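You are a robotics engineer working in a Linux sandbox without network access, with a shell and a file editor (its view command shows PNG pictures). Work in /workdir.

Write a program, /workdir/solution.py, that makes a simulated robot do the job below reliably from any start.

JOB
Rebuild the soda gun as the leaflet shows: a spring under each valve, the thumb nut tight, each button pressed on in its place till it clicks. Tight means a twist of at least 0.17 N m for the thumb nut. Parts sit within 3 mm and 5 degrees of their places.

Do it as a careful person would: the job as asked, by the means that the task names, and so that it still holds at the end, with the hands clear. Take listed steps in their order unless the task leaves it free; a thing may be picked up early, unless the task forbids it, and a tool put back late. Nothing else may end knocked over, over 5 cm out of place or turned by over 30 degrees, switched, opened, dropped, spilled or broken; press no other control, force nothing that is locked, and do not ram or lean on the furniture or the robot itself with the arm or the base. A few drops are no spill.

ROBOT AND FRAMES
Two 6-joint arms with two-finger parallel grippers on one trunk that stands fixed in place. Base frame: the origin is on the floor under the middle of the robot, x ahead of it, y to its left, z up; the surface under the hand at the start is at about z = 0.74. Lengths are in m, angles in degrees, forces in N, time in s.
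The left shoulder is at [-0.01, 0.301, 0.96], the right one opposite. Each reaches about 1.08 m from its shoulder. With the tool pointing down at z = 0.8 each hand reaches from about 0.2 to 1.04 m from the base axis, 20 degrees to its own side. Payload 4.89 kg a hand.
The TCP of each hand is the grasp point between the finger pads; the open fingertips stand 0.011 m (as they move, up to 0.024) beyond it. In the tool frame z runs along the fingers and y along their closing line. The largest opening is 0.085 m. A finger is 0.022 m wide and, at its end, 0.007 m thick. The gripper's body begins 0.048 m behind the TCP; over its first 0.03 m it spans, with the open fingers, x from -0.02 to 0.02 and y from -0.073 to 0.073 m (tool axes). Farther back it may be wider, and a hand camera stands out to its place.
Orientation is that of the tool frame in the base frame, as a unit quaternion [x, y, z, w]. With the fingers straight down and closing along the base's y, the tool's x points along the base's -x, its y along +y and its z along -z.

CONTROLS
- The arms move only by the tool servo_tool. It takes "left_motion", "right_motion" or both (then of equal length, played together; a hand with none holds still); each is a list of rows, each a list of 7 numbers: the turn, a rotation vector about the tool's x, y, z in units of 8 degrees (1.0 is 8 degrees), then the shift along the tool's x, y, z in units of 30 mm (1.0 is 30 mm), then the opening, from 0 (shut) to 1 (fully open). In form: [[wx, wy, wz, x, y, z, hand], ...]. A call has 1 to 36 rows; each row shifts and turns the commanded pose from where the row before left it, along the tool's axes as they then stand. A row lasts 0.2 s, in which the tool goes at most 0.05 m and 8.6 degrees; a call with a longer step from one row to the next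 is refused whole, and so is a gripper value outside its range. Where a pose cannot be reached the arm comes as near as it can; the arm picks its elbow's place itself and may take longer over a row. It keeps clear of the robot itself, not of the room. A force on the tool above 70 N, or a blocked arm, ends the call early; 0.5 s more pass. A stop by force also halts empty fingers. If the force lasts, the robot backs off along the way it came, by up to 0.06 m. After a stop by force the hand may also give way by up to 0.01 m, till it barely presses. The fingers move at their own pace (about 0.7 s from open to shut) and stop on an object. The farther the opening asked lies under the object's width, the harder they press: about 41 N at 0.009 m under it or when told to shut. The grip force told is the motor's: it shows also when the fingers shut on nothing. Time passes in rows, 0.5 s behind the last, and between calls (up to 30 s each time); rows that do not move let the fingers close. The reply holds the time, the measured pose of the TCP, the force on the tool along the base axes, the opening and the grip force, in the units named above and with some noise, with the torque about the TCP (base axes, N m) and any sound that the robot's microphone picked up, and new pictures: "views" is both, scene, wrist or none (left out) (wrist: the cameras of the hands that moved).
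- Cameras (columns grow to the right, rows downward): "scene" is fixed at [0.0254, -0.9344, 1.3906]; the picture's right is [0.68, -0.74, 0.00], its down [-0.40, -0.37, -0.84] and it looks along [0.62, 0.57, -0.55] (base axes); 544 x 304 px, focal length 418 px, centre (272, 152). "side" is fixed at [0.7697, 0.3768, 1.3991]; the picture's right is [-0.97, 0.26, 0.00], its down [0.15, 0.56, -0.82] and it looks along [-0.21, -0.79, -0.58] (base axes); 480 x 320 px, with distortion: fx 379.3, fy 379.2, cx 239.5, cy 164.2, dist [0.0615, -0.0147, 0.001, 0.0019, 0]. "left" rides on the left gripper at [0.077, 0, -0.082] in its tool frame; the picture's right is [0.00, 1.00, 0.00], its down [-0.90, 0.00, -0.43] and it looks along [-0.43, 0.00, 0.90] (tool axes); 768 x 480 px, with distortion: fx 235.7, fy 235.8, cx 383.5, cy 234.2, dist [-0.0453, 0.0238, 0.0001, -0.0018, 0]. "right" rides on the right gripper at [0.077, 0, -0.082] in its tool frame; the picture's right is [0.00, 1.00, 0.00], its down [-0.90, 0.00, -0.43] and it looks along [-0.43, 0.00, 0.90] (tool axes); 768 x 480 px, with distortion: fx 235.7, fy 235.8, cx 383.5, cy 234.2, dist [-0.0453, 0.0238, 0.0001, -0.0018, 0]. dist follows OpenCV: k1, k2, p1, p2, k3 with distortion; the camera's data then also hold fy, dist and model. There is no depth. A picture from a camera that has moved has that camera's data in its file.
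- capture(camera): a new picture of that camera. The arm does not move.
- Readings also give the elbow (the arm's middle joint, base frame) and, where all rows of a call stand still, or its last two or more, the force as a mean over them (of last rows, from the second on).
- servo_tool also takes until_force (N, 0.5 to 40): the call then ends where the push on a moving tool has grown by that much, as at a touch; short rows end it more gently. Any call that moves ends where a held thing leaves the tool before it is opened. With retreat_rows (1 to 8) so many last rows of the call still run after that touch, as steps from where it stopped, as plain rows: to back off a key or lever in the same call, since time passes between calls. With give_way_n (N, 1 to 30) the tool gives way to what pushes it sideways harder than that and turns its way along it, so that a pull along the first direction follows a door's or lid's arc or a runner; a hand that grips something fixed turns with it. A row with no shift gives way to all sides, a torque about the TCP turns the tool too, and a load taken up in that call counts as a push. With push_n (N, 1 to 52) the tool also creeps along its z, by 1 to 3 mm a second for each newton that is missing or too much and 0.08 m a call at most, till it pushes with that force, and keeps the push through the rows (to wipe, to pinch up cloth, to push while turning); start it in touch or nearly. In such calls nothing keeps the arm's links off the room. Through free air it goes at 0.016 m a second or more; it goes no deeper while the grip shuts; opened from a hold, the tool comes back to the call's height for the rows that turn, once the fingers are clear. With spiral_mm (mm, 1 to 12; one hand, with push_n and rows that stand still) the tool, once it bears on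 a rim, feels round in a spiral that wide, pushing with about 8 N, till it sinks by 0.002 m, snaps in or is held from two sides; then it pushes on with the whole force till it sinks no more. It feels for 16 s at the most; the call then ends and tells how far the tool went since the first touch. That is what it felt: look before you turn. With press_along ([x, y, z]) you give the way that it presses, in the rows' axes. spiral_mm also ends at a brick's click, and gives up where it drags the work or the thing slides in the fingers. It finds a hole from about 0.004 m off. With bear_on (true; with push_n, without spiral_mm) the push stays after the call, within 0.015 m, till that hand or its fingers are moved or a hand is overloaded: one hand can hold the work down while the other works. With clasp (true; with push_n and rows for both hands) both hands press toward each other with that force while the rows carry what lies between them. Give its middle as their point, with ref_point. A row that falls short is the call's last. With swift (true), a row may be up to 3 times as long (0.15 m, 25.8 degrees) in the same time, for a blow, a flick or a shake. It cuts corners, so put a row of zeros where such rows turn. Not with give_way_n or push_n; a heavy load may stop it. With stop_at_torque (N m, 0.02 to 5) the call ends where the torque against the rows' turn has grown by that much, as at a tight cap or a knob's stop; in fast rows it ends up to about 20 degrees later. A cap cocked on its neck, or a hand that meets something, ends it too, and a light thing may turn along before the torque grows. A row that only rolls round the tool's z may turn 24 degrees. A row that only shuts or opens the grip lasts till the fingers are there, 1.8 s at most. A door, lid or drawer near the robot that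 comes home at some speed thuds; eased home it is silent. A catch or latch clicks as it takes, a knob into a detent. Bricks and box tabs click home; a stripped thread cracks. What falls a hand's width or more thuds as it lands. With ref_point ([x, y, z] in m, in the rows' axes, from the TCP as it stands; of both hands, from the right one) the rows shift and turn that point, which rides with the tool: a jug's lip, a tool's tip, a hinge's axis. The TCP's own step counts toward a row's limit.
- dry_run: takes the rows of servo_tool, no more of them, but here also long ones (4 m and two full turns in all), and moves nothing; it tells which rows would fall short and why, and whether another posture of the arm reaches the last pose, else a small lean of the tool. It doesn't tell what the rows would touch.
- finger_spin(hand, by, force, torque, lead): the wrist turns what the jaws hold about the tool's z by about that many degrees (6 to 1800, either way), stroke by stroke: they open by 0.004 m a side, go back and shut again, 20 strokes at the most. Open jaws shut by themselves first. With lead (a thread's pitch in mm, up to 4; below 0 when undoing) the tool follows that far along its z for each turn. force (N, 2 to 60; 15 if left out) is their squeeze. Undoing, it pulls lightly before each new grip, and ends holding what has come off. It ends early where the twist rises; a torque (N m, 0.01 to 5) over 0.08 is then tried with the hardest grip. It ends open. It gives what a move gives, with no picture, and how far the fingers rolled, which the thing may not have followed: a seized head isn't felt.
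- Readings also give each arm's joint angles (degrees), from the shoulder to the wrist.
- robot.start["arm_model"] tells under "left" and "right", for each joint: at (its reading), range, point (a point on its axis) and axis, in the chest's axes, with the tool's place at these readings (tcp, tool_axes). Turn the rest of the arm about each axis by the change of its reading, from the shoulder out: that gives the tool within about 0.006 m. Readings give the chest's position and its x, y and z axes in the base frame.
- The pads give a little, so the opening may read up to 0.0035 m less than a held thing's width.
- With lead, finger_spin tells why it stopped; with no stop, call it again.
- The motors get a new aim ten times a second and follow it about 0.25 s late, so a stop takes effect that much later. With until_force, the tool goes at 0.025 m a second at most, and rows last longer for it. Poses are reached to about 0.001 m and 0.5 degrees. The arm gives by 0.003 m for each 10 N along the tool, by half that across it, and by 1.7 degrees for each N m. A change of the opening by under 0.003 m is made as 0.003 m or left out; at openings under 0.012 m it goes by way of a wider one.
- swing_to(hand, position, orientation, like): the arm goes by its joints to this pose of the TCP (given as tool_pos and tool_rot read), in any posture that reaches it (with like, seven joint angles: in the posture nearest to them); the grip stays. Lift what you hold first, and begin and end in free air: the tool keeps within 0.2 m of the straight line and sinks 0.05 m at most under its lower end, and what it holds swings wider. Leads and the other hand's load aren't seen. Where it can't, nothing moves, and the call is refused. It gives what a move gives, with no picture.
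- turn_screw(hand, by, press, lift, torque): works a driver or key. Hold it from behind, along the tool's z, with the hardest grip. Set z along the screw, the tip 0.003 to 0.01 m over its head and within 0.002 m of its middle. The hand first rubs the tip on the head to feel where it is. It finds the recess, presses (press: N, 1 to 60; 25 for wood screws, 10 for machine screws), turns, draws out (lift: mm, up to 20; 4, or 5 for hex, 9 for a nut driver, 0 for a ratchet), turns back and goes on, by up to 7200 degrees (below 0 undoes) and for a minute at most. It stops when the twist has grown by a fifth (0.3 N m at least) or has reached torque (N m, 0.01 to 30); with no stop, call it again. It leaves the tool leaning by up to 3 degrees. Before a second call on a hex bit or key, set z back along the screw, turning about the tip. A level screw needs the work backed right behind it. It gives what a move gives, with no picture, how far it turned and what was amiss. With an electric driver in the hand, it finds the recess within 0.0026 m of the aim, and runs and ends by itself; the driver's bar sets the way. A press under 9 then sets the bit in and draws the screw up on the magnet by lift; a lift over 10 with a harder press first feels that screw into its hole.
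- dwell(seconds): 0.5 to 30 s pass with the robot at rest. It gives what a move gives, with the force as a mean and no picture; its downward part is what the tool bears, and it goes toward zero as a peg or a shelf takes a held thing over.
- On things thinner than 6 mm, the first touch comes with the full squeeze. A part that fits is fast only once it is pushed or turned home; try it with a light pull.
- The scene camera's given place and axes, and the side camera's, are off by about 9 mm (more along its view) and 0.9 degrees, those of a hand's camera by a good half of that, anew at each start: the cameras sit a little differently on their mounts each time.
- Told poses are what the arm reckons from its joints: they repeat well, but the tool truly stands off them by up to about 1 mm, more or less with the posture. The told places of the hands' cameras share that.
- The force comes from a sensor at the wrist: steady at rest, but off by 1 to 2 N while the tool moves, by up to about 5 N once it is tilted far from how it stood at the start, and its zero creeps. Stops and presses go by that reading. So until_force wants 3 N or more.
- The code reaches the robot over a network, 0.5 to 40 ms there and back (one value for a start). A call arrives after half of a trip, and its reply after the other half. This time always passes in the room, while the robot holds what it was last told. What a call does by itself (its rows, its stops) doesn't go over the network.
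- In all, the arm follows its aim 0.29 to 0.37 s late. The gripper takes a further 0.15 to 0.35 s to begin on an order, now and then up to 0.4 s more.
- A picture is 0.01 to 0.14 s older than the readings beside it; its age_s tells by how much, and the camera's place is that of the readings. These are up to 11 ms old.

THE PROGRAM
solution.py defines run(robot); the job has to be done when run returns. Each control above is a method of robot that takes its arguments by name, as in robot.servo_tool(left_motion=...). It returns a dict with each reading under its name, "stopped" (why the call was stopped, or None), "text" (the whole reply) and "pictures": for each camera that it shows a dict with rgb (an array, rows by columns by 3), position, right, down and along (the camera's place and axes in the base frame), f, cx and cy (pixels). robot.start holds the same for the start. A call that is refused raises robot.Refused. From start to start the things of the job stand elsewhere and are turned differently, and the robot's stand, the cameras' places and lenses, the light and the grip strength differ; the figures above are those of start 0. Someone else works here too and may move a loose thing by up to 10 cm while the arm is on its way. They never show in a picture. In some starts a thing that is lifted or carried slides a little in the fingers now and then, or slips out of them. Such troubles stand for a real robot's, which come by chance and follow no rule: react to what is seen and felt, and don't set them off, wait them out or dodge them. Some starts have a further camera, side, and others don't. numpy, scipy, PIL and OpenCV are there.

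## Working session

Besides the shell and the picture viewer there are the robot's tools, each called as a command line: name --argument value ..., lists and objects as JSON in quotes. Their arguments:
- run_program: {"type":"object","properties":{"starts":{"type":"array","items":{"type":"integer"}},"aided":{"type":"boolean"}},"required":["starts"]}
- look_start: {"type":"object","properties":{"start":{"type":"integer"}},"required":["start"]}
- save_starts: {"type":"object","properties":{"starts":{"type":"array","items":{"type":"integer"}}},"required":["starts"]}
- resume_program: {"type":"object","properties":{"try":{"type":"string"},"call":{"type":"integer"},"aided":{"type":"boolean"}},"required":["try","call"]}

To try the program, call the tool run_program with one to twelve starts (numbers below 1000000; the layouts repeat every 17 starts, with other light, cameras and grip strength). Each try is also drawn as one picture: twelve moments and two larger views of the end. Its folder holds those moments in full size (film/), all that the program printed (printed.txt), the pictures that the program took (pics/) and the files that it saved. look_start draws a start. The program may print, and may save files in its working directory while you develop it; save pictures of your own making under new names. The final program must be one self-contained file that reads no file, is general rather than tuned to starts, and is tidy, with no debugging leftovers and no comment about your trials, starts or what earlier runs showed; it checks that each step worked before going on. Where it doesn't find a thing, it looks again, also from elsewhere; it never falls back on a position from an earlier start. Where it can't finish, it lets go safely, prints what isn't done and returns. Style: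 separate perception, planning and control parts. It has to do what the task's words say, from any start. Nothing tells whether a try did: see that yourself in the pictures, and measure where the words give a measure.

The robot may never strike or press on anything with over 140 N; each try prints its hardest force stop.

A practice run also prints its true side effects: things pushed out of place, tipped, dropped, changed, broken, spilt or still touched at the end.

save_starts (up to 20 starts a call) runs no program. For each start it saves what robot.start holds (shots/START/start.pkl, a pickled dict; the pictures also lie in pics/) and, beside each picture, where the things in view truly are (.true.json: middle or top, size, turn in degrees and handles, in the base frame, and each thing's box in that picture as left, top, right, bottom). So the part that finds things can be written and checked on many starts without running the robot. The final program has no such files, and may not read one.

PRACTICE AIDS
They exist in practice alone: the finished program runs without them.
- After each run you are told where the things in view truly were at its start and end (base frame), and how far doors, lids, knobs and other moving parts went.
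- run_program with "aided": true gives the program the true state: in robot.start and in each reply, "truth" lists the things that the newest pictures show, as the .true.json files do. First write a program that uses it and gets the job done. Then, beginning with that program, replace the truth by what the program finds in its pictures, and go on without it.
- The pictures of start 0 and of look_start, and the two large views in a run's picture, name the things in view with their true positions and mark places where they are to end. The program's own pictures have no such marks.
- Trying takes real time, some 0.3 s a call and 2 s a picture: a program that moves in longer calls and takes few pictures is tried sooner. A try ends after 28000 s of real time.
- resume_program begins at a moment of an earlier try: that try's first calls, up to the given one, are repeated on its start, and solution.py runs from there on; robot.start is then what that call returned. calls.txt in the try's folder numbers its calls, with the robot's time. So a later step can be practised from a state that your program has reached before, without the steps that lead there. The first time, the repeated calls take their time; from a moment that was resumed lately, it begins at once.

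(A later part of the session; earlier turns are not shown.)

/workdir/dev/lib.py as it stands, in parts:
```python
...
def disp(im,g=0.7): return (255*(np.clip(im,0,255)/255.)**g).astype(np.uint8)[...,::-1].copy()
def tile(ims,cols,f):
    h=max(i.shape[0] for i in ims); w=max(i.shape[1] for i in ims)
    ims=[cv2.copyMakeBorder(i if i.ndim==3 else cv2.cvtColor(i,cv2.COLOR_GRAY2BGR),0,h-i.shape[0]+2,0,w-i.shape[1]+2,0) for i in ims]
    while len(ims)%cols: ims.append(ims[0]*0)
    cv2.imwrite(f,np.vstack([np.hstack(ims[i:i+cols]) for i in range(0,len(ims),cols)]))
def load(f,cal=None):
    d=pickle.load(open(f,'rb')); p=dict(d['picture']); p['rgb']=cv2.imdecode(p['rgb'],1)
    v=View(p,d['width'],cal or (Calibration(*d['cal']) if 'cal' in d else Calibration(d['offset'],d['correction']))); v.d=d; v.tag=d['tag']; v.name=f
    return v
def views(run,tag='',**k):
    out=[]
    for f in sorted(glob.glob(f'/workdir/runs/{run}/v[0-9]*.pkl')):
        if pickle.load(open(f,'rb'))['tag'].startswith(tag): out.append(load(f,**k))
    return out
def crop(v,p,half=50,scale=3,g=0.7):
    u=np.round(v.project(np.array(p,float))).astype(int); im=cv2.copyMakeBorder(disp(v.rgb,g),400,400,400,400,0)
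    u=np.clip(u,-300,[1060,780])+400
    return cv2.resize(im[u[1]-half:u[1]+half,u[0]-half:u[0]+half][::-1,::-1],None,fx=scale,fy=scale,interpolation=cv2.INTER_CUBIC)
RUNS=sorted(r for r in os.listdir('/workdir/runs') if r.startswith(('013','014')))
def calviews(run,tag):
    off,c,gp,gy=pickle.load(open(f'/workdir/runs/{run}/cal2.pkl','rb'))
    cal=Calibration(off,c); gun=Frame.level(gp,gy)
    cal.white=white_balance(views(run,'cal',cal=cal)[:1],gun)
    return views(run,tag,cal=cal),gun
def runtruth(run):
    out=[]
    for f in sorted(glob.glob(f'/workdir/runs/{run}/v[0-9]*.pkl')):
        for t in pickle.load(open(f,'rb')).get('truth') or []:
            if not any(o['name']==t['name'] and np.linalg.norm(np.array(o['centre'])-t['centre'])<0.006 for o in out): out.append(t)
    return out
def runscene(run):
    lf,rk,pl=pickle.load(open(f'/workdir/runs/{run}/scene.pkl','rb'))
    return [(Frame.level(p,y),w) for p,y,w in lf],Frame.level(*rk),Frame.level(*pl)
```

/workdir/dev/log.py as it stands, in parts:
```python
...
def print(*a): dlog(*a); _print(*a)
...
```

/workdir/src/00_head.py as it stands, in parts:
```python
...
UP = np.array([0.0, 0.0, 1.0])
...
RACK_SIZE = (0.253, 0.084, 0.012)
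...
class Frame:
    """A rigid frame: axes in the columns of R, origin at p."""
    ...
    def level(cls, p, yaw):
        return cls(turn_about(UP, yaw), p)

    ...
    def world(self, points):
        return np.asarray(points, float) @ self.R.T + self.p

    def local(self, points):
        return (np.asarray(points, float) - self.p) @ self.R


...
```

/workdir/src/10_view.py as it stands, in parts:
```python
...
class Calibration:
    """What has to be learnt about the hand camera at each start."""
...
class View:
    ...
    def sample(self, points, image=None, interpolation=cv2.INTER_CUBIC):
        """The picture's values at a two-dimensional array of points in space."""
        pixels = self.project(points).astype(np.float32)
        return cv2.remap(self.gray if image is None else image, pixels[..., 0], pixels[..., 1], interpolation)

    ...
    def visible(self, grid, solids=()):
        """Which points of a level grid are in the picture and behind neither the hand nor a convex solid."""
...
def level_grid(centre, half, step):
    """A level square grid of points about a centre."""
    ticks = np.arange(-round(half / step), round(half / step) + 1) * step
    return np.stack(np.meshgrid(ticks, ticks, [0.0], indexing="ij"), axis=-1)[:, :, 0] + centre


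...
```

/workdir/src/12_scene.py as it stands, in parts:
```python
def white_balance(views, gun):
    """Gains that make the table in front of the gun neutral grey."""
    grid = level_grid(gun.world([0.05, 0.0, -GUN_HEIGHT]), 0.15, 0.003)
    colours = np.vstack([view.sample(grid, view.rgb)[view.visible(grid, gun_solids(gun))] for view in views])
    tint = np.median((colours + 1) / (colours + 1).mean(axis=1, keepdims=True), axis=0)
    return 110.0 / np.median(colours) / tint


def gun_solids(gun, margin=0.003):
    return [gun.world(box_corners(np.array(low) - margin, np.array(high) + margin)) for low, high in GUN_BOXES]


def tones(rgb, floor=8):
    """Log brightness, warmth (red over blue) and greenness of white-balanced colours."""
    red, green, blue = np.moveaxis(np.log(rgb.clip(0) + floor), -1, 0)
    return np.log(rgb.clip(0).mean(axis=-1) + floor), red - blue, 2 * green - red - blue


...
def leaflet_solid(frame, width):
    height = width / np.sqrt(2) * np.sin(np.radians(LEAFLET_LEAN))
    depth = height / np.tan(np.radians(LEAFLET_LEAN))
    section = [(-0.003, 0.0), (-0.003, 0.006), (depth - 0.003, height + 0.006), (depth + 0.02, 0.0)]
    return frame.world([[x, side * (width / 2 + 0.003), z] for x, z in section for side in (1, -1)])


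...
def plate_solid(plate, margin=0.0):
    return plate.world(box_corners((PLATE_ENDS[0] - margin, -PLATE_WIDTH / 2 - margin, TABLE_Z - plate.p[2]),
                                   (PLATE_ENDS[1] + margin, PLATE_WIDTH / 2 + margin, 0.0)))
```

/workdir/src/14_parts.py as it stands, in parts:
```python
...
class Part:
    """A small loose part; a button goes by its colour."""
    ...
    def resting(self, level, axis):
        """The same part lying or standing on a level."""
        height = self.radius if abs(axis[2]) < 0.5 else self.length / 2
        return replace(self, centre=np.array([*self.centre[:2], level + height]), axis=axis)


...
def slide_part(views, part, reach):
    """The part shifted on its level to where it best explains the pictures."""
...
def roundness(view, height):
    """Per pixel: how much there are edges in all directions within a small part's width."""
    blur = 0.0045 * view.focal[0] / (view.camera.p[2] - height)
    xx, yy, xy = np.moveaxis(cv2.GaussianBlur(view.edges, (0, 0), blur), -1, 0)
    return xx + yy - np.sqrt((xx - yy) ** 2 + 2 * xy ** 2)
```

View /tmp/a.png

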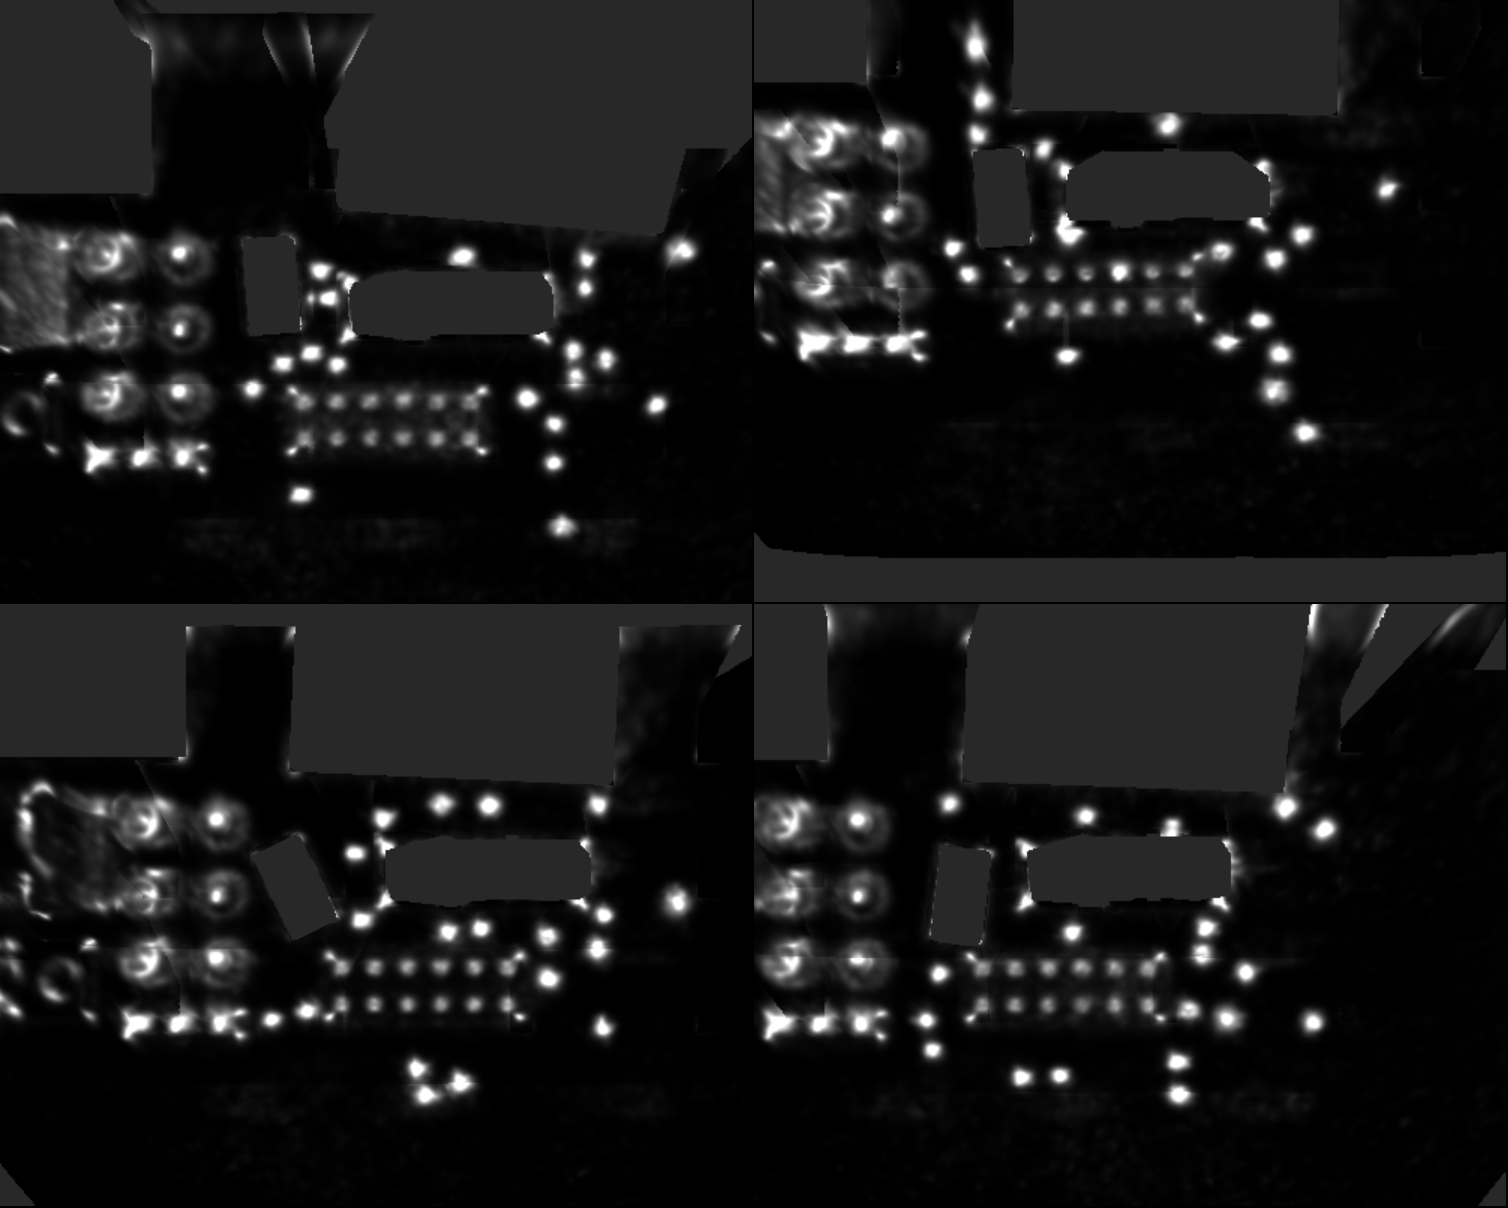

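```bash
cd /workdir && cat > dev/t13.py <<'EOF'
exec(open('/workdir/dev/lib.py').read())
NAME={'valve spring':'spring','valve spool':'spool','thumb nut':'nut'}
rows=[]
for run in RUNS:
    sv,gun=calviews(run,'survey'); lf,rack,pl=runscene(run)
    gs=gun_solids(gun); del gs[4]
    solids=gs+[leaflet_solid(*l) for l in lf]+[plate_solid(pl,0.003)]
    grid=level_grid([gun.p[0]-0.05,gun.p[1]-0.05,0.747],0.46,0.002)
    tot=np.zeros(grid.shape[:2]); acc=np.zeros(grid.shape[:2]); col=np.zeros(grid.shape[:2])
    for v in sv:
        w=v.visible(grid,solids)/np.linalg.norm(grid-v.camera.p,axis=-1)**6
        acc+=w*v.sample(grid,roundness(v,0.747)); tot+=w
        _,a,b=tones(v.sample(grid,v.rgb)); col+=w*(np.hypot(a,b/2)>0.25)
    acc/=np.maximum(tot,1e-9); col/=np.maximum(tot,1e-9)
    big=ndi.binary_dilation(ndi.binary_opening(col>0.5,np.ones((15,15))),iterations=7)
    tr=runtruth(run); used=set()
    for ij in np.argwhere((acc==ndi.maximum_filter(acc,9))&(acc>0.12)&~big):
        c=grid[tuple(ij)]; lab='?'
        for k,t in enumerate(tr):
            if np.linalg.norm(np.array(t['centre'])[:2]-c[:2])<0.009 and 'plate' not in t['name']: lab=NAME.get(t['name'],t['name'].split()[0]); used.add(k)
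        q=rack.local(c); onrack=(np.abs(q[:2])<np.array(RACK_SIZE[:2])/2+0.005).all()
        g=gun.local(c); onfoot=-0.07<g[0]<0.22 and abs(g[1])<0.052
        if lab=='?': lab='rack' if onrack else 'foot' if onfoot else 'left' if g[0]<-0.42 else '?'
        g9=level_grid(c,0.004,0.004)
        vs=sorted([v for v in sv if v.visible(g9,solids).all()],key=lambda v:np.linalg.norm(v.camera.p-c))[:2]
        if not vs: continue
        disc=level_grid(c,0.007,0.001); m=np.linalg.norm(disc-c,axis=-1)<0.007
        px=np.vstack([v.sample(disc,v.rgb)[m] for v in vs[:1]])
        l,a,b=tones(px); s=np.hypot(a,b/2); top=px[s>=np.median(s)].mean(0)
        h,sat,val=cv2.cvtColor(np.float32([[top/255]]),cv2.COLOR_RGB2HSV)[0,0]
        ring=level_grid(c,0.022,0.002); rm=np.linalg.norm(ring-c,axis=-1)>0.018
        rp=vs[0].sample(ring,vs[0].rgb)[rm]; rl,ra,rb=[np.median(x) for x in tones(rp)]
        lev=0.748 if onrack else 0.74
        sc=[slide_part(vs,Part(n,c).resting(lev,UP),0.009).score for n in('spring','spool','white','nut')]
        if lab=='?' and sat>0.3 and sc[2]>0.75: lab='btn%d'%(0 if h<15 or h>300 else 1 if h<42 else 2 if h<80 else 3 if h<170 else 4)
        rows.append((lab,run[-4:],*g[:2],acc[tuple(ij)],(h+20)%360-20,sat,np.median(a)-ra,np.percentile(l,10)-rl,np.percentile(l,90)-rl,rl,*sc))
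    for k,t in enumerate(tr):
        if k not in used and 'plate' not in t['name']: print('MISSED',run,t['name'],t['centre'])
pickle.dump(rows,open('/tmp/rows.pkl','wb'))
np.set_printoptions(precision=2)
print('gx gy round hue sat warm lo hi ring | spring spool button nut')
for lab in sorted({r[0] for r in rows}):
    a=np.array([r[2:] for r in rows if r[0]==lab]); print(lab,len(a)); print('  ',a.min(0)); print('  ',np.median(a,0)); print('  ',a.max(0))
EOF
python3 dev/t13.py
```

```text
MISSED 014_start1030 white push button [0.61, -0.637, 0.747]
gx gy round hue sat warm lo hi ring | spring spool button nut
? 129
   [-0.4  -0.22  0.14 -9.67  0.   -0.04 -1.87 -0.32  4.28  0.01  0.02  0.01  0.01]
   [-0.25 -0.19  0.44 44.62  0.06  0.01 -0.69  0.07  4.79  0.54  0.51  0.57  0.49]
   [  0.51   0.35   0.75 337.81   0.98   1.56   0.01   0.83   5.27   0.7    0.65   0.76   0.7 ]
blue 2
   [  0.09  -0.3    0.49 218.44   0.65  -1.16  -0.45  -0.11   4.59   0.75   0.68   0.9    0.5 ]
   [  0.17  -0.11   0.54 219.53   0.7   -1.03  -0.39  -0.08   4.73   0.79   0.74   0.91   0.54]
   [  0.26   0.08   0.58 220.61   0.75  -0.91  -0.32  -0.05   4.86   0.84   0.8    0.91   0.58]
btn0 13
   [-0.05 -0.28  0.45  1.12  0.45  0.55 -1.27 -0.42  4.39  0.71  0.67  0.84  0.44]
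   [ 0.17 -0.1   0.49  1.93  0.61  0.79 -0.82 -0.06  4.87  0.76  0.72  0.89  0.5 ]
   [ 0.29  0.09  0.61  2.62  0.83  1.37 -0.37  0.1   5.03  0.86  0.78  0.91  0.57]
btn1 17
   [-0.12 -0.28  0.46 20.94  0.54  0.69 -1.   -0.03  4.51  0.71  0.62  0.87  0.46]
   [ 0.16 -0.08  0.54 24.5   0.77  1.26 -0.42  0.08  4.7   0.77  0.74  0.89  0.52]
   [ 0.37  0.1   0.66 26.69  0.91  1.87 -0.09  0.34  5.    0.85  0.77  0.92  0.6 ]
btn2 1
   [-0.28 -0.2   0.72 43.63  0.89  1.29 -0.43  0.65  4.53  0.68  0.63  0.76  0.66]
   [-0.28 -0.2   0.72 43.63  0.89  1.29 -0.43  0.65  4.53  0.68  0.63  0.76  0.66]
   [-0.28 -0.2   0.72 43.63  0.89  1.29 -0.43  0.65  4.53  0.68  0.63  0.76  0.66]
btn3 19
   [  0.08  -0.32   0.38 124.98   0.33  -0.22  -1.27  -0.4    4.51   0.63   0.59   0.78   0.46]
   [  0.25  -0.1    0.46 129.58   0.58  -0.12  -0.82  -0.19   4.82   0.75   0.68   0.86   0.5 ]
   [  0.41   0.09   0.57 130.75   0.65  -0.01  -0.49   0.04   5.04   0.8    0.75   0.9    0.56]
btn4 16
   [ -0.08  -0.3    0.43 217.52   0.4   -1.24  -1.23  -0.28   4.42   0.69   0.61   0.83   0.41]
   [  0.16  -0.09   0.49 220.49   0.67  -0.95  -0.58  -0.06   4.82   0.76   0.7    0.87   0.49]
   [  0.34   0.09   0.55 223.92   0.81  -0.39  -0.27   0.3    5.04   0.86   0.78   0.92   0.56]
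foot 21
   [-0.06 -0.05  0.44  5.66  0.   -0.19 -1.32 -0.36  4.73  0.42  0.39  0.42  0.38]
   [-0.06 -0.03  0.5  32.61  0.03  0.02 -0.69  0.17  4.9   0.5   0.48  0.49  0.45]
   [  0.2    0.03   0.68 236.24   0.59   0.05  -0.36   0.65   5.1    0.66   0.63   0.79   0.54]
nut 18
   [ 0.08 -0.34  0.44 38.12  0.56  0.37 -2.29 -0.57  4.44  0.57  0.53  0.62  0.84]
   [ 0.26 -0.07  0.55 39.66  0.74  1.06 -1.55  0.22  4.71  0.63  0.58  0.67  0.88]
   [ 0.4   0.09  0.65 42.45  0.82  1.2  -1.1   0.8   5.11  0.69  0.63  0.72  0.91]
rack 254
   [ -0.13  -0.19   0.13 -19.54   0.    -0.07  -2.01  -0.5    3.64   0.21   0.23   0.21   0.21]
   [ -0.02  -0.14   0.25 260.59   0.02   0.    -0.36  -0.02   4.26   0.46   0.42   0.39   0.35]
   [  0.19  -0.08   0.46 338.61   0.18   0.02   0.18   0.59   5.18   0.61   0.68   0.49   0.48]
red 4
   [ 0.08 -0.33  0.46  1.55  0.52  0.66 -0.95 -0.27  4.81  0.74  0.68  0.87  0.45]
   [ 0.2  -0.18  0.49  2.2   0.67  0.95 -0.75 -0.18  4.88  0.75  0.71  0.88  0.52]
   [ 0.29 -0.07  0.56  2.63  0.76  1.23 -0.34 -0.03  4.91  0.76  0.77  0.9   0.54]
spool 102
   [-0.22 -0.34  0.47 39.12  0.16  0.1  -1.1  -0.04  4.44  0.52  0.49  0.42  0.32]
   [ 0.02 -0.08  0.58 42.38  0.21  0.2  -0.5   0.34  4.83  0.62  0.73  0.57  0.39]
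   [ 0.44  0.2   0.66 46.69  0.25  0.24  0.1   0.81  5.21  0.72  0.81  0.68  0.52]
spring 103
   [ -0.22  -0.32   0.39 -13.66   0.    -0.03  -1.12  -0.1    4.45   0.48   0.41   0.39   0.28]
   [  0.02  -0.12   0.52 228.07   0.01   0.    -0.72   0.26   4.88   0.59   0.54   0.48   0.36]
   [  0.45   0.2    0.61 338.     0.06   0.01  -0.2    0.75   5.22   0.68   0.64   0.61   0.46]
white 16
   [-0.1  -0.29  0.33 35.19  0.04  0.03 -0.71  0.43  4.38  0.6   0.55  0.72  0.38]
   [ 0.14 -0.07  0.39 46.77  0.06  0.06 -0.12  0.54  4.77  0.67  0.6   0.76  0.44]
   [ 0.35  0.1   0.49 53.    0.1   0.1   0.21  0.65  5.    0.72  0.74  0.81  0.53]
yellow 18
   [-0.18 -0.31  0.47 46.77  0.51  0.65 -0.79  0.09  4.55  0.71  0.62  0.84  0.45]
   [ 0.08 -0.1   0.56 48.34  0.79  1.37 -0.34  0.25  4.81  0.76  0.73  0.89  0.52]
   [ 0.33  0.08  0.65 49.74  0.87  1.65  0.08  0.41  5.12  0.82  0.77  0.91  0.57]
```

```bash
cd /workdir && cat > dev/t14.py <<'EOF'
exec(open('/workdir/dev/lib.py').read())
rows=pickle.load(open('/tmp/rows.pkl','rb'))
np.set_printoptions(precision=2)
for r in rows:
    if r[0]=='?' and not (r[2]<-0.19 and -0.23<r[3]<-0.16): print(r[0],r[1],np.array(r[2:]))
    if r[0]=='foot' and r[6]>0.1 or r[0]=='rack' and r[4]>0.36 and r[11]>0.5: print(r[0],r[1],np.array(r[2:]))
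sv,gun=calviews('014_start1030','survey'); c=[0.61,-0.637,0.747]; print(gun.p)
vs=sorted(sv,key=lambda v:np.linalg.norm(v.camera.p-c))[:3]
ims=[crop(v,c,40,4) for v in vs]
print([ (v.visible(level_grid(np.array(c),0.004,0.004)).all(), v.sample(level_grid(np.array(c),0.004,0.004),roundness(v,0.747)).max()) for v in vs])
sv,gun=calviews('014_start1026','survey'); c=gun.world([-0.05,-0.05,-0.078])
vs=sorted(sv,key=lambda v:np.linalg.norm(v.camera.p-c))[:3]
ims+=[crop(v,c,40,4) for v in vs]
print([(t['name'],gun.local(t['centre']),t['foot_top_z']) for t in runtruth('014_start1026') if 'yellow' in t['name']])
tile(ims,3,'/tmp/a.png')
EOF
python3 dev/t14.py
```

```text
? 1020 [  0.12  -0.19   0.38 309.71   0.02  -0.    -0.74  -0.08   4.6    0.48   0.42   0.5    0.43]
? 1020 [  0.12  -0.11   0.37 272.06   0.03  -0.    -0.69   0.01   4.73   0.4    0.37   0.45   0.36]
? 1020 [-0.11  0.01  0.31 41.98  0.11  0.02 -0.04  0.47  4.69  0.47  0.42  0.36  0.32]
? 1020 [ -0.16   0.34   0.16 331.32   0.02  -0.02  -0.27   0.21   4.45   0.22   0.16   0.31   0.28]
? 1020 [-0.1   0.34  0.24 27.04  0.07  0.02 -0.34  0.05  4.46  0.28  0.24  0.34  0.3 ]
? 1021 [  0.12  -0.19   0.33 234.31   0.04  -0.01  -0.72  -0.05   4.6    0.46   0.41   0.5    0.44]
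? 1021 [ -0.13  -0.19   0.37 247.17   0.04  -0.    -1.37   0.01   4.51   0.46   0.41   0.5    0.43]
? 1021 [  0.12  -0.11   0.41 245.76   0.02  -0.    -0.65   0.07   4.77   0.41   0.35   0.45   0.33]
? 1021 [-0.1  -0.03  0.3  45.37  0.08  0.    0.01  0.36  4.88  0.45  0.42  0.37  0.32]
? 1021 [ 0.49  0.34  0.21 32.59  0.04 -0.04 -0.44  0.45  4.58  0.53  0.5   0.55  0.48]
foot 1025 [  0.12  -0.05   0.46 131.66   0.59  -0.19  -0.92  -0.36   4.94   0.65   0.58   0.79   0.46]
? 1025 [  0.51   0.33   0.21 202.16   0.03  -0.03  -0.21  -0.     4.66   0.57   0.53   0.55   0.53]
? 1026 [ -0.13  -0.17   0.36 207.73   0.02   0.    -0.79  -0.04   4.79   0.45   0.45   0.54   0.46]
foot 1026 [-0.04 -0.05  0.5  42.38  0.17  0.01 -1.29  0.57  5.1   0.66  0.63  0.72  0.45]
? 1027 [ -0.13  -0.11   0.35 315.42   0.02   0.    -1.65  -0.11   4.93   0.45   0.45   0.52   0.45]
? 1027 [  0.12  -0.11   0.35 231.85   0.03  -0.02  -1.46  -0.16   4.78   0.38   0.35   0.44   0.36]
? 1027 [  0.41   0.14   0.22 217.94   0.05   0.01  -0.01   0.04   4.58   0.01   0.02   0.01   0.01]
? 1027 [-0.28  0.14  0.14 37.57  0.02  0.   -0.02  0.02  4.94  0.12  0.19  0.13  0.25]
? 1028 [  0.12  -0.19   0.35 287.34   0.03  -0.    -0.72  -0.06   4.64   0.44   0.44   0.48   0.42]
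? 1028 [  0.12  -0.11   0.37 229.37   0.03  -0.02  -1.26   0.12   4.57   0.36   0.31   0.38   0.28]
? 1029 [ 0.12 -0.19  0.4  21.5   0.02 -0.01 -0.66 -0.06  4.84  0.47  0.42  0.5   0.43]
? 1029 [ 0.12 -0.11  0.36 52.48  0.   -0.01 -0.62  0.01  4.88  0.42  0.38  0.45  0.38]
? 1030 [ 0.36 -0.07  0.41 47.84  0.06  0.02 -0.5  -0.1   4.79  0.62  0.56  0.74  0.42]
? 1031 [ 0.12 -0.19  0.35  7.43  0.02 -0.   -0.73 -0.01  4.68  0.47  0.42  0.5   0.44]
? 1031 [  0.12  -0.11   0.35 290.5    0.01  -0.01  -0.67   0.03   4.67   0.42   0.38   0.47   0.39]
? 1031 [ 0.1   0.09  0.4  46.21  0.07  0.05 -0.15  0.52  4.38  0.66  0.59  0.76  0.44]
? 1032 [  0.12  -0.11   0.37 283.68   0.01   0.    -1.27   0.04   4.65   0.38   0.33   0.41   0.28]
? 1033 [  0.12  -0.19   0.37 295.23   0.02   0.    -0.55   0.02   4.8    0.44   0.46   0.54   0.46]
? 1033 [ -0.13  -0.19   0.33 204.67   0.03  -0.    -0.78  -0.07   4.67   0.44   0.44   0.51   0.44]
? 1033 [ -0.31   0.21   0.19 296.51   0.    -0.01  -0.19  -0.04   4.6    0.45   0.47   0.44   0.39]
? 1034 [ 0.12 -0.19  0.4  -9.67  0.03  0.   -0.67 -0.07  4.79  0.49  0.44  0.52  0.45]
? 1034 [  0.12  -0.11   0.38 337.81   0.01  -0.    -0.59   0.02   4.85   0.41   0.39   0.46   0.4 ]
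? 1034 [-0.17  0.34  0.16 19.69  0.02 -0.01 -0.3   0.05  4.51  0.29  0.21  0.35  0.34]
? 1034 [-0.13  0.34  0.23 18.19  0.04 -0.01 -0.34  0.11  4.41  0.29  0.22  0.37  0.33]
? 1034 [-0.17  0.35  0.15 24.33  0.1   0.02 -0.33 -0.18  4.38  0.31  0.24  0.34  0.31]
? 1035 [ 0.51  0.34  0.2  39.1   0.07 -0.03 -0.5   0.6   4.42  0.56  0.51  0.56  0.51]
? 1036 [  0.12  -0.11   0.33 301.1    0.02  -0.    -1.47  -0.2    4.75   0.39   0.38   0.44   0.4 ]
? 1036 [ -0.13  -0.11   0.34 301.77   0.01   0.01  -1.22  -0.15   4.93   0.44   0.42   0.5    0.43]
? 1036 [-0.28  0.25  0.3  46.86  0.   -0.01 -0.14 -0.05  4.76  0.44  0.46  0.45  0.45]
[ 0.69 -0.27  0.82]
[(np.True_, np.float32(0.34005398)), (np.True_, np.float32(0.41609216)), (np.True_, np.float32(0.43256003))]
[('yellow push button', array([-0.05, -0.05, -0.08]), [0.74, 0.754])]
```

View /tmp/a.png

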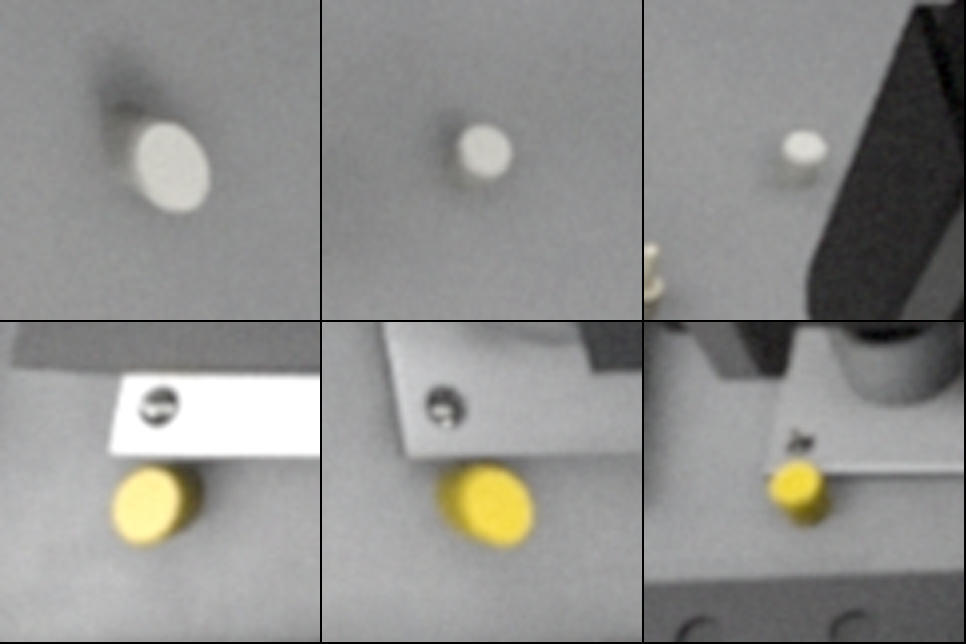

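```bash
cd /workdir && for r in runs/01[34]_*; do grep -h -A1 "until_force" $r/printed.txt $r/log.txt 2>/dev/null | tail -1 | cut -c1-90; done; grep -h -i "finger_spin\|finge" runs/009_start3/printed.txt | cut -c1-420 | head -8; cat dev/e7.py dev/e8.py; cat > dev/t9.py <<'EOF'
exec(open('/workdir/dev/lib.py').read())
off,c,gp,gy=pickle.load(open('/workdir/runs/007_start3/cal2.pkl','rb'))
cal=Calibration(off,c); gun=Frame.level(gp,gy)
cal.white=white_balance(views('007_start3','cal',cal=cal)[:1],gun)
lf,rack,pl=runscene('013_start1023')
ims=[]
for v in views('008_start3','',cal=cal):
    if v.tag in('done plate','held plate','pre plate'): ims.append(disp(v.rgb)[::-1,::-1])
v=views('012_start3','done',cal=cal)[0]; ims.append(disp(v.rgb)[::-1,::-1])
tile(ims,2,'/tmp/a.png')
EOF
python3 dev/t9.py
```

```text
  #24 servo  t38.5 p[0.6862, -0.2717, 0.8497] F[-0.2, 0.3, 0.1] T[-0.04, -0.03, 0.0] w0.00
  #24 servo  t38.0 p[0.6949, -0.2159, 0.8499] F[-0.1, -0.2, 0.4] T[0.03, -0.01, 0.01] w0.0
  #24 servo  t38.3 p[0.7371, -0.17, 0.8498] F[0.8, 0.4, -0.5] T[-0.04, 0.13, 0.02] w0.0000
  #24 servo  t37.3 p[0.6895, -0.2697, 0.8495] F[0.2, 0.1, 0.5] T[-0.02, 0.03, 0.02] w0.000
  #24 servo  t37.7 p[0.7353, -0.168, 0.8493] F[-0.4, 0.9, 0.8] T[-0.12, -0.07, 0.0] w0.000
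  #24 servo  t36.1 p[0.7975, -0.2213, 0.8499] F[-0.5, 0.3, 0.3] T[-0.04, -0.02, 0.01] w0.0
  #24 servo  t36.8 p[0.8538, -0.2196, 0.8501] F[0.5, -0.1, 0.8] T[0.02, 0.07, 0.0] w0.0000
  #24 servo  t37.8 p[0.837, -0.2181, 0.8496] F[0.1, 0.0, 1.2] T[0.01, -0.01, 0.01] w0.0000
  #24 servo  t36.9 p[0.7892, -0.174, 0.8492] F[-0.1, -0.2, 0.3] T[0.02, 0.0, 0.01] w0.0000
  #24 servo  t37.9 p[0.7343, -0.3227, 0.8505] F[-0.1, 0.7, 0.3] T[-0.1, -0.04, 0.0] w0.000
  #24 servo  t37.9 p[0.6908, -0.2685, 0.8494] F[0.3, 0.4, 0.8] T[-0.06, 0.04, 0.01] w0.000
  #24 servo  t37.4 p[0.7354, -0.1707, 0.8492] F[-0.9, 0.2, 1.2] T[-0.03, -0.13, 0.01] w0.0
  #24 servo  t38.8 p[0.7907, -0.1666, 0.8503] F[0.2, 0.5, 0.2] T[-0.08, 0.01, 0.01] w0.000
  #24 servo  t38.6 p[0.8738, -0.3199, 0.8633] F[0.3, -0.2, -0.2] T[0.02, 0.04, 0.01] w0.00
  #24 servo  t36.2 p[0.7395, -0.3196, 0.8496] F[-0.3, 0.3, 0.1] T[-0.05, -0.05, 0.01] w0.0
  #24 servo  t39.0 p[0.7441, -0.1704, 0.8496] F[-0.7, 0.2, 0.4] T[-0.02, -0.1, 0.01] w0.00
  #24 servo  t37.0 p[0.8352, -0.1722, 0.8496] F[0.1, 0.4, 0.0] T[-0.06, 0.01, 0.02] w0.000
  #1 finge {'by': 1800, 'force': 15, 'torque': 0.22, 'lead': 1.0} t451.2 p[0.6907, -0.3292, 0.8632] F[0.5, 0.3, 0.4] T[-0.03, 0.05, 0.01] w0.0375 f0 {'fingers rolled': 1060.0, 'strokes': 7}
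clock: 451.2 | left_tool_pos: [0.4497, 0.3004, 1.1199] | left_tool_rot: [0.0, 1.0, 0.0, 0.0] | left_wrist_force: [-0.5, 0.0, -0.6] | left_mean force: [-0.45, 0.12, -0.48] | left_torque: [0.01, -0.05, 0.03] | left_width: 0.0853 | left_finger_force: 0.0 | left_joint angles: [-2.1, -14.6, 0.0, 105.9, 91.4, 90.0, -2.1] | left_elbow: [-0.046, 0.4091, 1.3711] | right_tool_pos: [0.6907, -0.3292, 0.8632] | right_tool_rot: [0
  #3 finge {'by': 1800, 'force': 15, 'torque': 0.22, 'lead': 1.0} t514.4 p[0.6898, -0.3302, 0.8604] F[0.5, -0.4, 0.3] T[0.05, 0.08, -0.01] w0.0373 f0 {'fingers rolled': 900.0, 'strokes': 6}
clock: 514.4 | left_tool_pos: [0.4497, 0.3004, 1.1199] | left_tool_rot: [0.0, 1.0, 0.0, 0.0] | left_wrist_force: [-0.4, 0.3, -0.7] | left_mean force: [-0.51, 0.13, -0.49] | left_torque: [-0.04, -0.03, 0.04] | left_width: 0.0853 | left_finger_force: 0.0 | left_joint angles: [-2.1, -14.6, 0.0, 105.9, 91.4, 90.0, -2.1] | left_elbow: [-0.046, 0.4091, 1.3711] | right_tool_pos: [0.6898, -0.3302, 0.8604] | right_tool_rot: [
  #5 finge {'by': 1800, 'force': 15, 'torque': 0.22, 'lead': 1.0} t550.1 p[0.6901, -0.3299, 0.8602] F[0.2, 0.2, 0.9] T[-0.05, 0.01, -0.01] w0.0351 f0 {'stopped': 'the twist at the wrist rose to the torque asked for', 'fingers rolled': 239.0, 'strokes': 4}
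clock: 550.1 | left_tool_pos: [0.4497, 0.3004, 1.1199] | left_tool_rot: [0.0, 1.0, 0.0, 0.0] | left_wrist_force: [-0.6, -0.1, -0.5] | left_mean force: [-0.49, -0.05, -0.48] | left_torque: [0.01, -0.06, 0.03] | left_width: 0.0853 | left_finger_force: 0.1 | left_joint angles: [-2.1, -14.6, 0.0, 105.9, 91.4, 90.0, -2.1] | left_elbow: [-0.046, 0.4091, 1.3711] | right_tool_pos: [0.6901, -0.3299, 0.8602] | right_tool_rot: 
def run(robot):
    robot=_Spy(robot); arm=Arm(robot)
    arm.offset,arm.correction,gp,gy=_pk.load(open('/workdir/runs/007_start3/cal2.pkl','rb')); gun=Frame.level(gp,gy)
    s0=gun.yaw+90; arm.pose=Pose(arm.position,s0)
    for k in range(4):
        arm.reading=robot.finger_spin(hand='right',by=1800,force=15,torque=0.22,lead=1.0)
        print(arm.reading['text'].replace('\n',' | ')); robot.tag='spin'; arm.look()
        if arm.stopped: break
def run(robot):
    arm=Arm(robot)
    arm.offset,arm.correction,gp,gy=_pk.load(open('/workdir/runs/007_start3/cal2.pkl','rb')); gun=Frame.level(gp,gy)
    s0=gun.yaw+90; arm.opening=0.04
    p=arm.position
    arm.swing(Pose(p+UP*0.04,-100)); arm.move(Pose(p+UP*0.04,120)); arm.move(Pose(gun.world(STUD)+UP*(p[2]-0.825),120),step=0.015,rest=2)
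    arm.grip(0)
    arm.move(rest=3)
    for k in range(44):
        arm.move(Pose(arm.pose.p,arm.pose.spin-6),rest=2)
        ts=[arm.reading['right_torque'][2]]
        for j in range(3):
            arm.reading=robot.dwell(seconds=0.5); ts.append(arm.reading['right_torque'][2])
        t=[x for x in robot.capture(camera='right')['truth'] if 'nut' in x['name']] 
        print('ANG',arm.pose.spin,ts,round(np.mean(ts),3),arm.width,[{k:v for k,v in x.items() if k not in('name','size','box')} for x in t],[l for l in arm.reading['text'].split('\n') if 'sound' in l])
```

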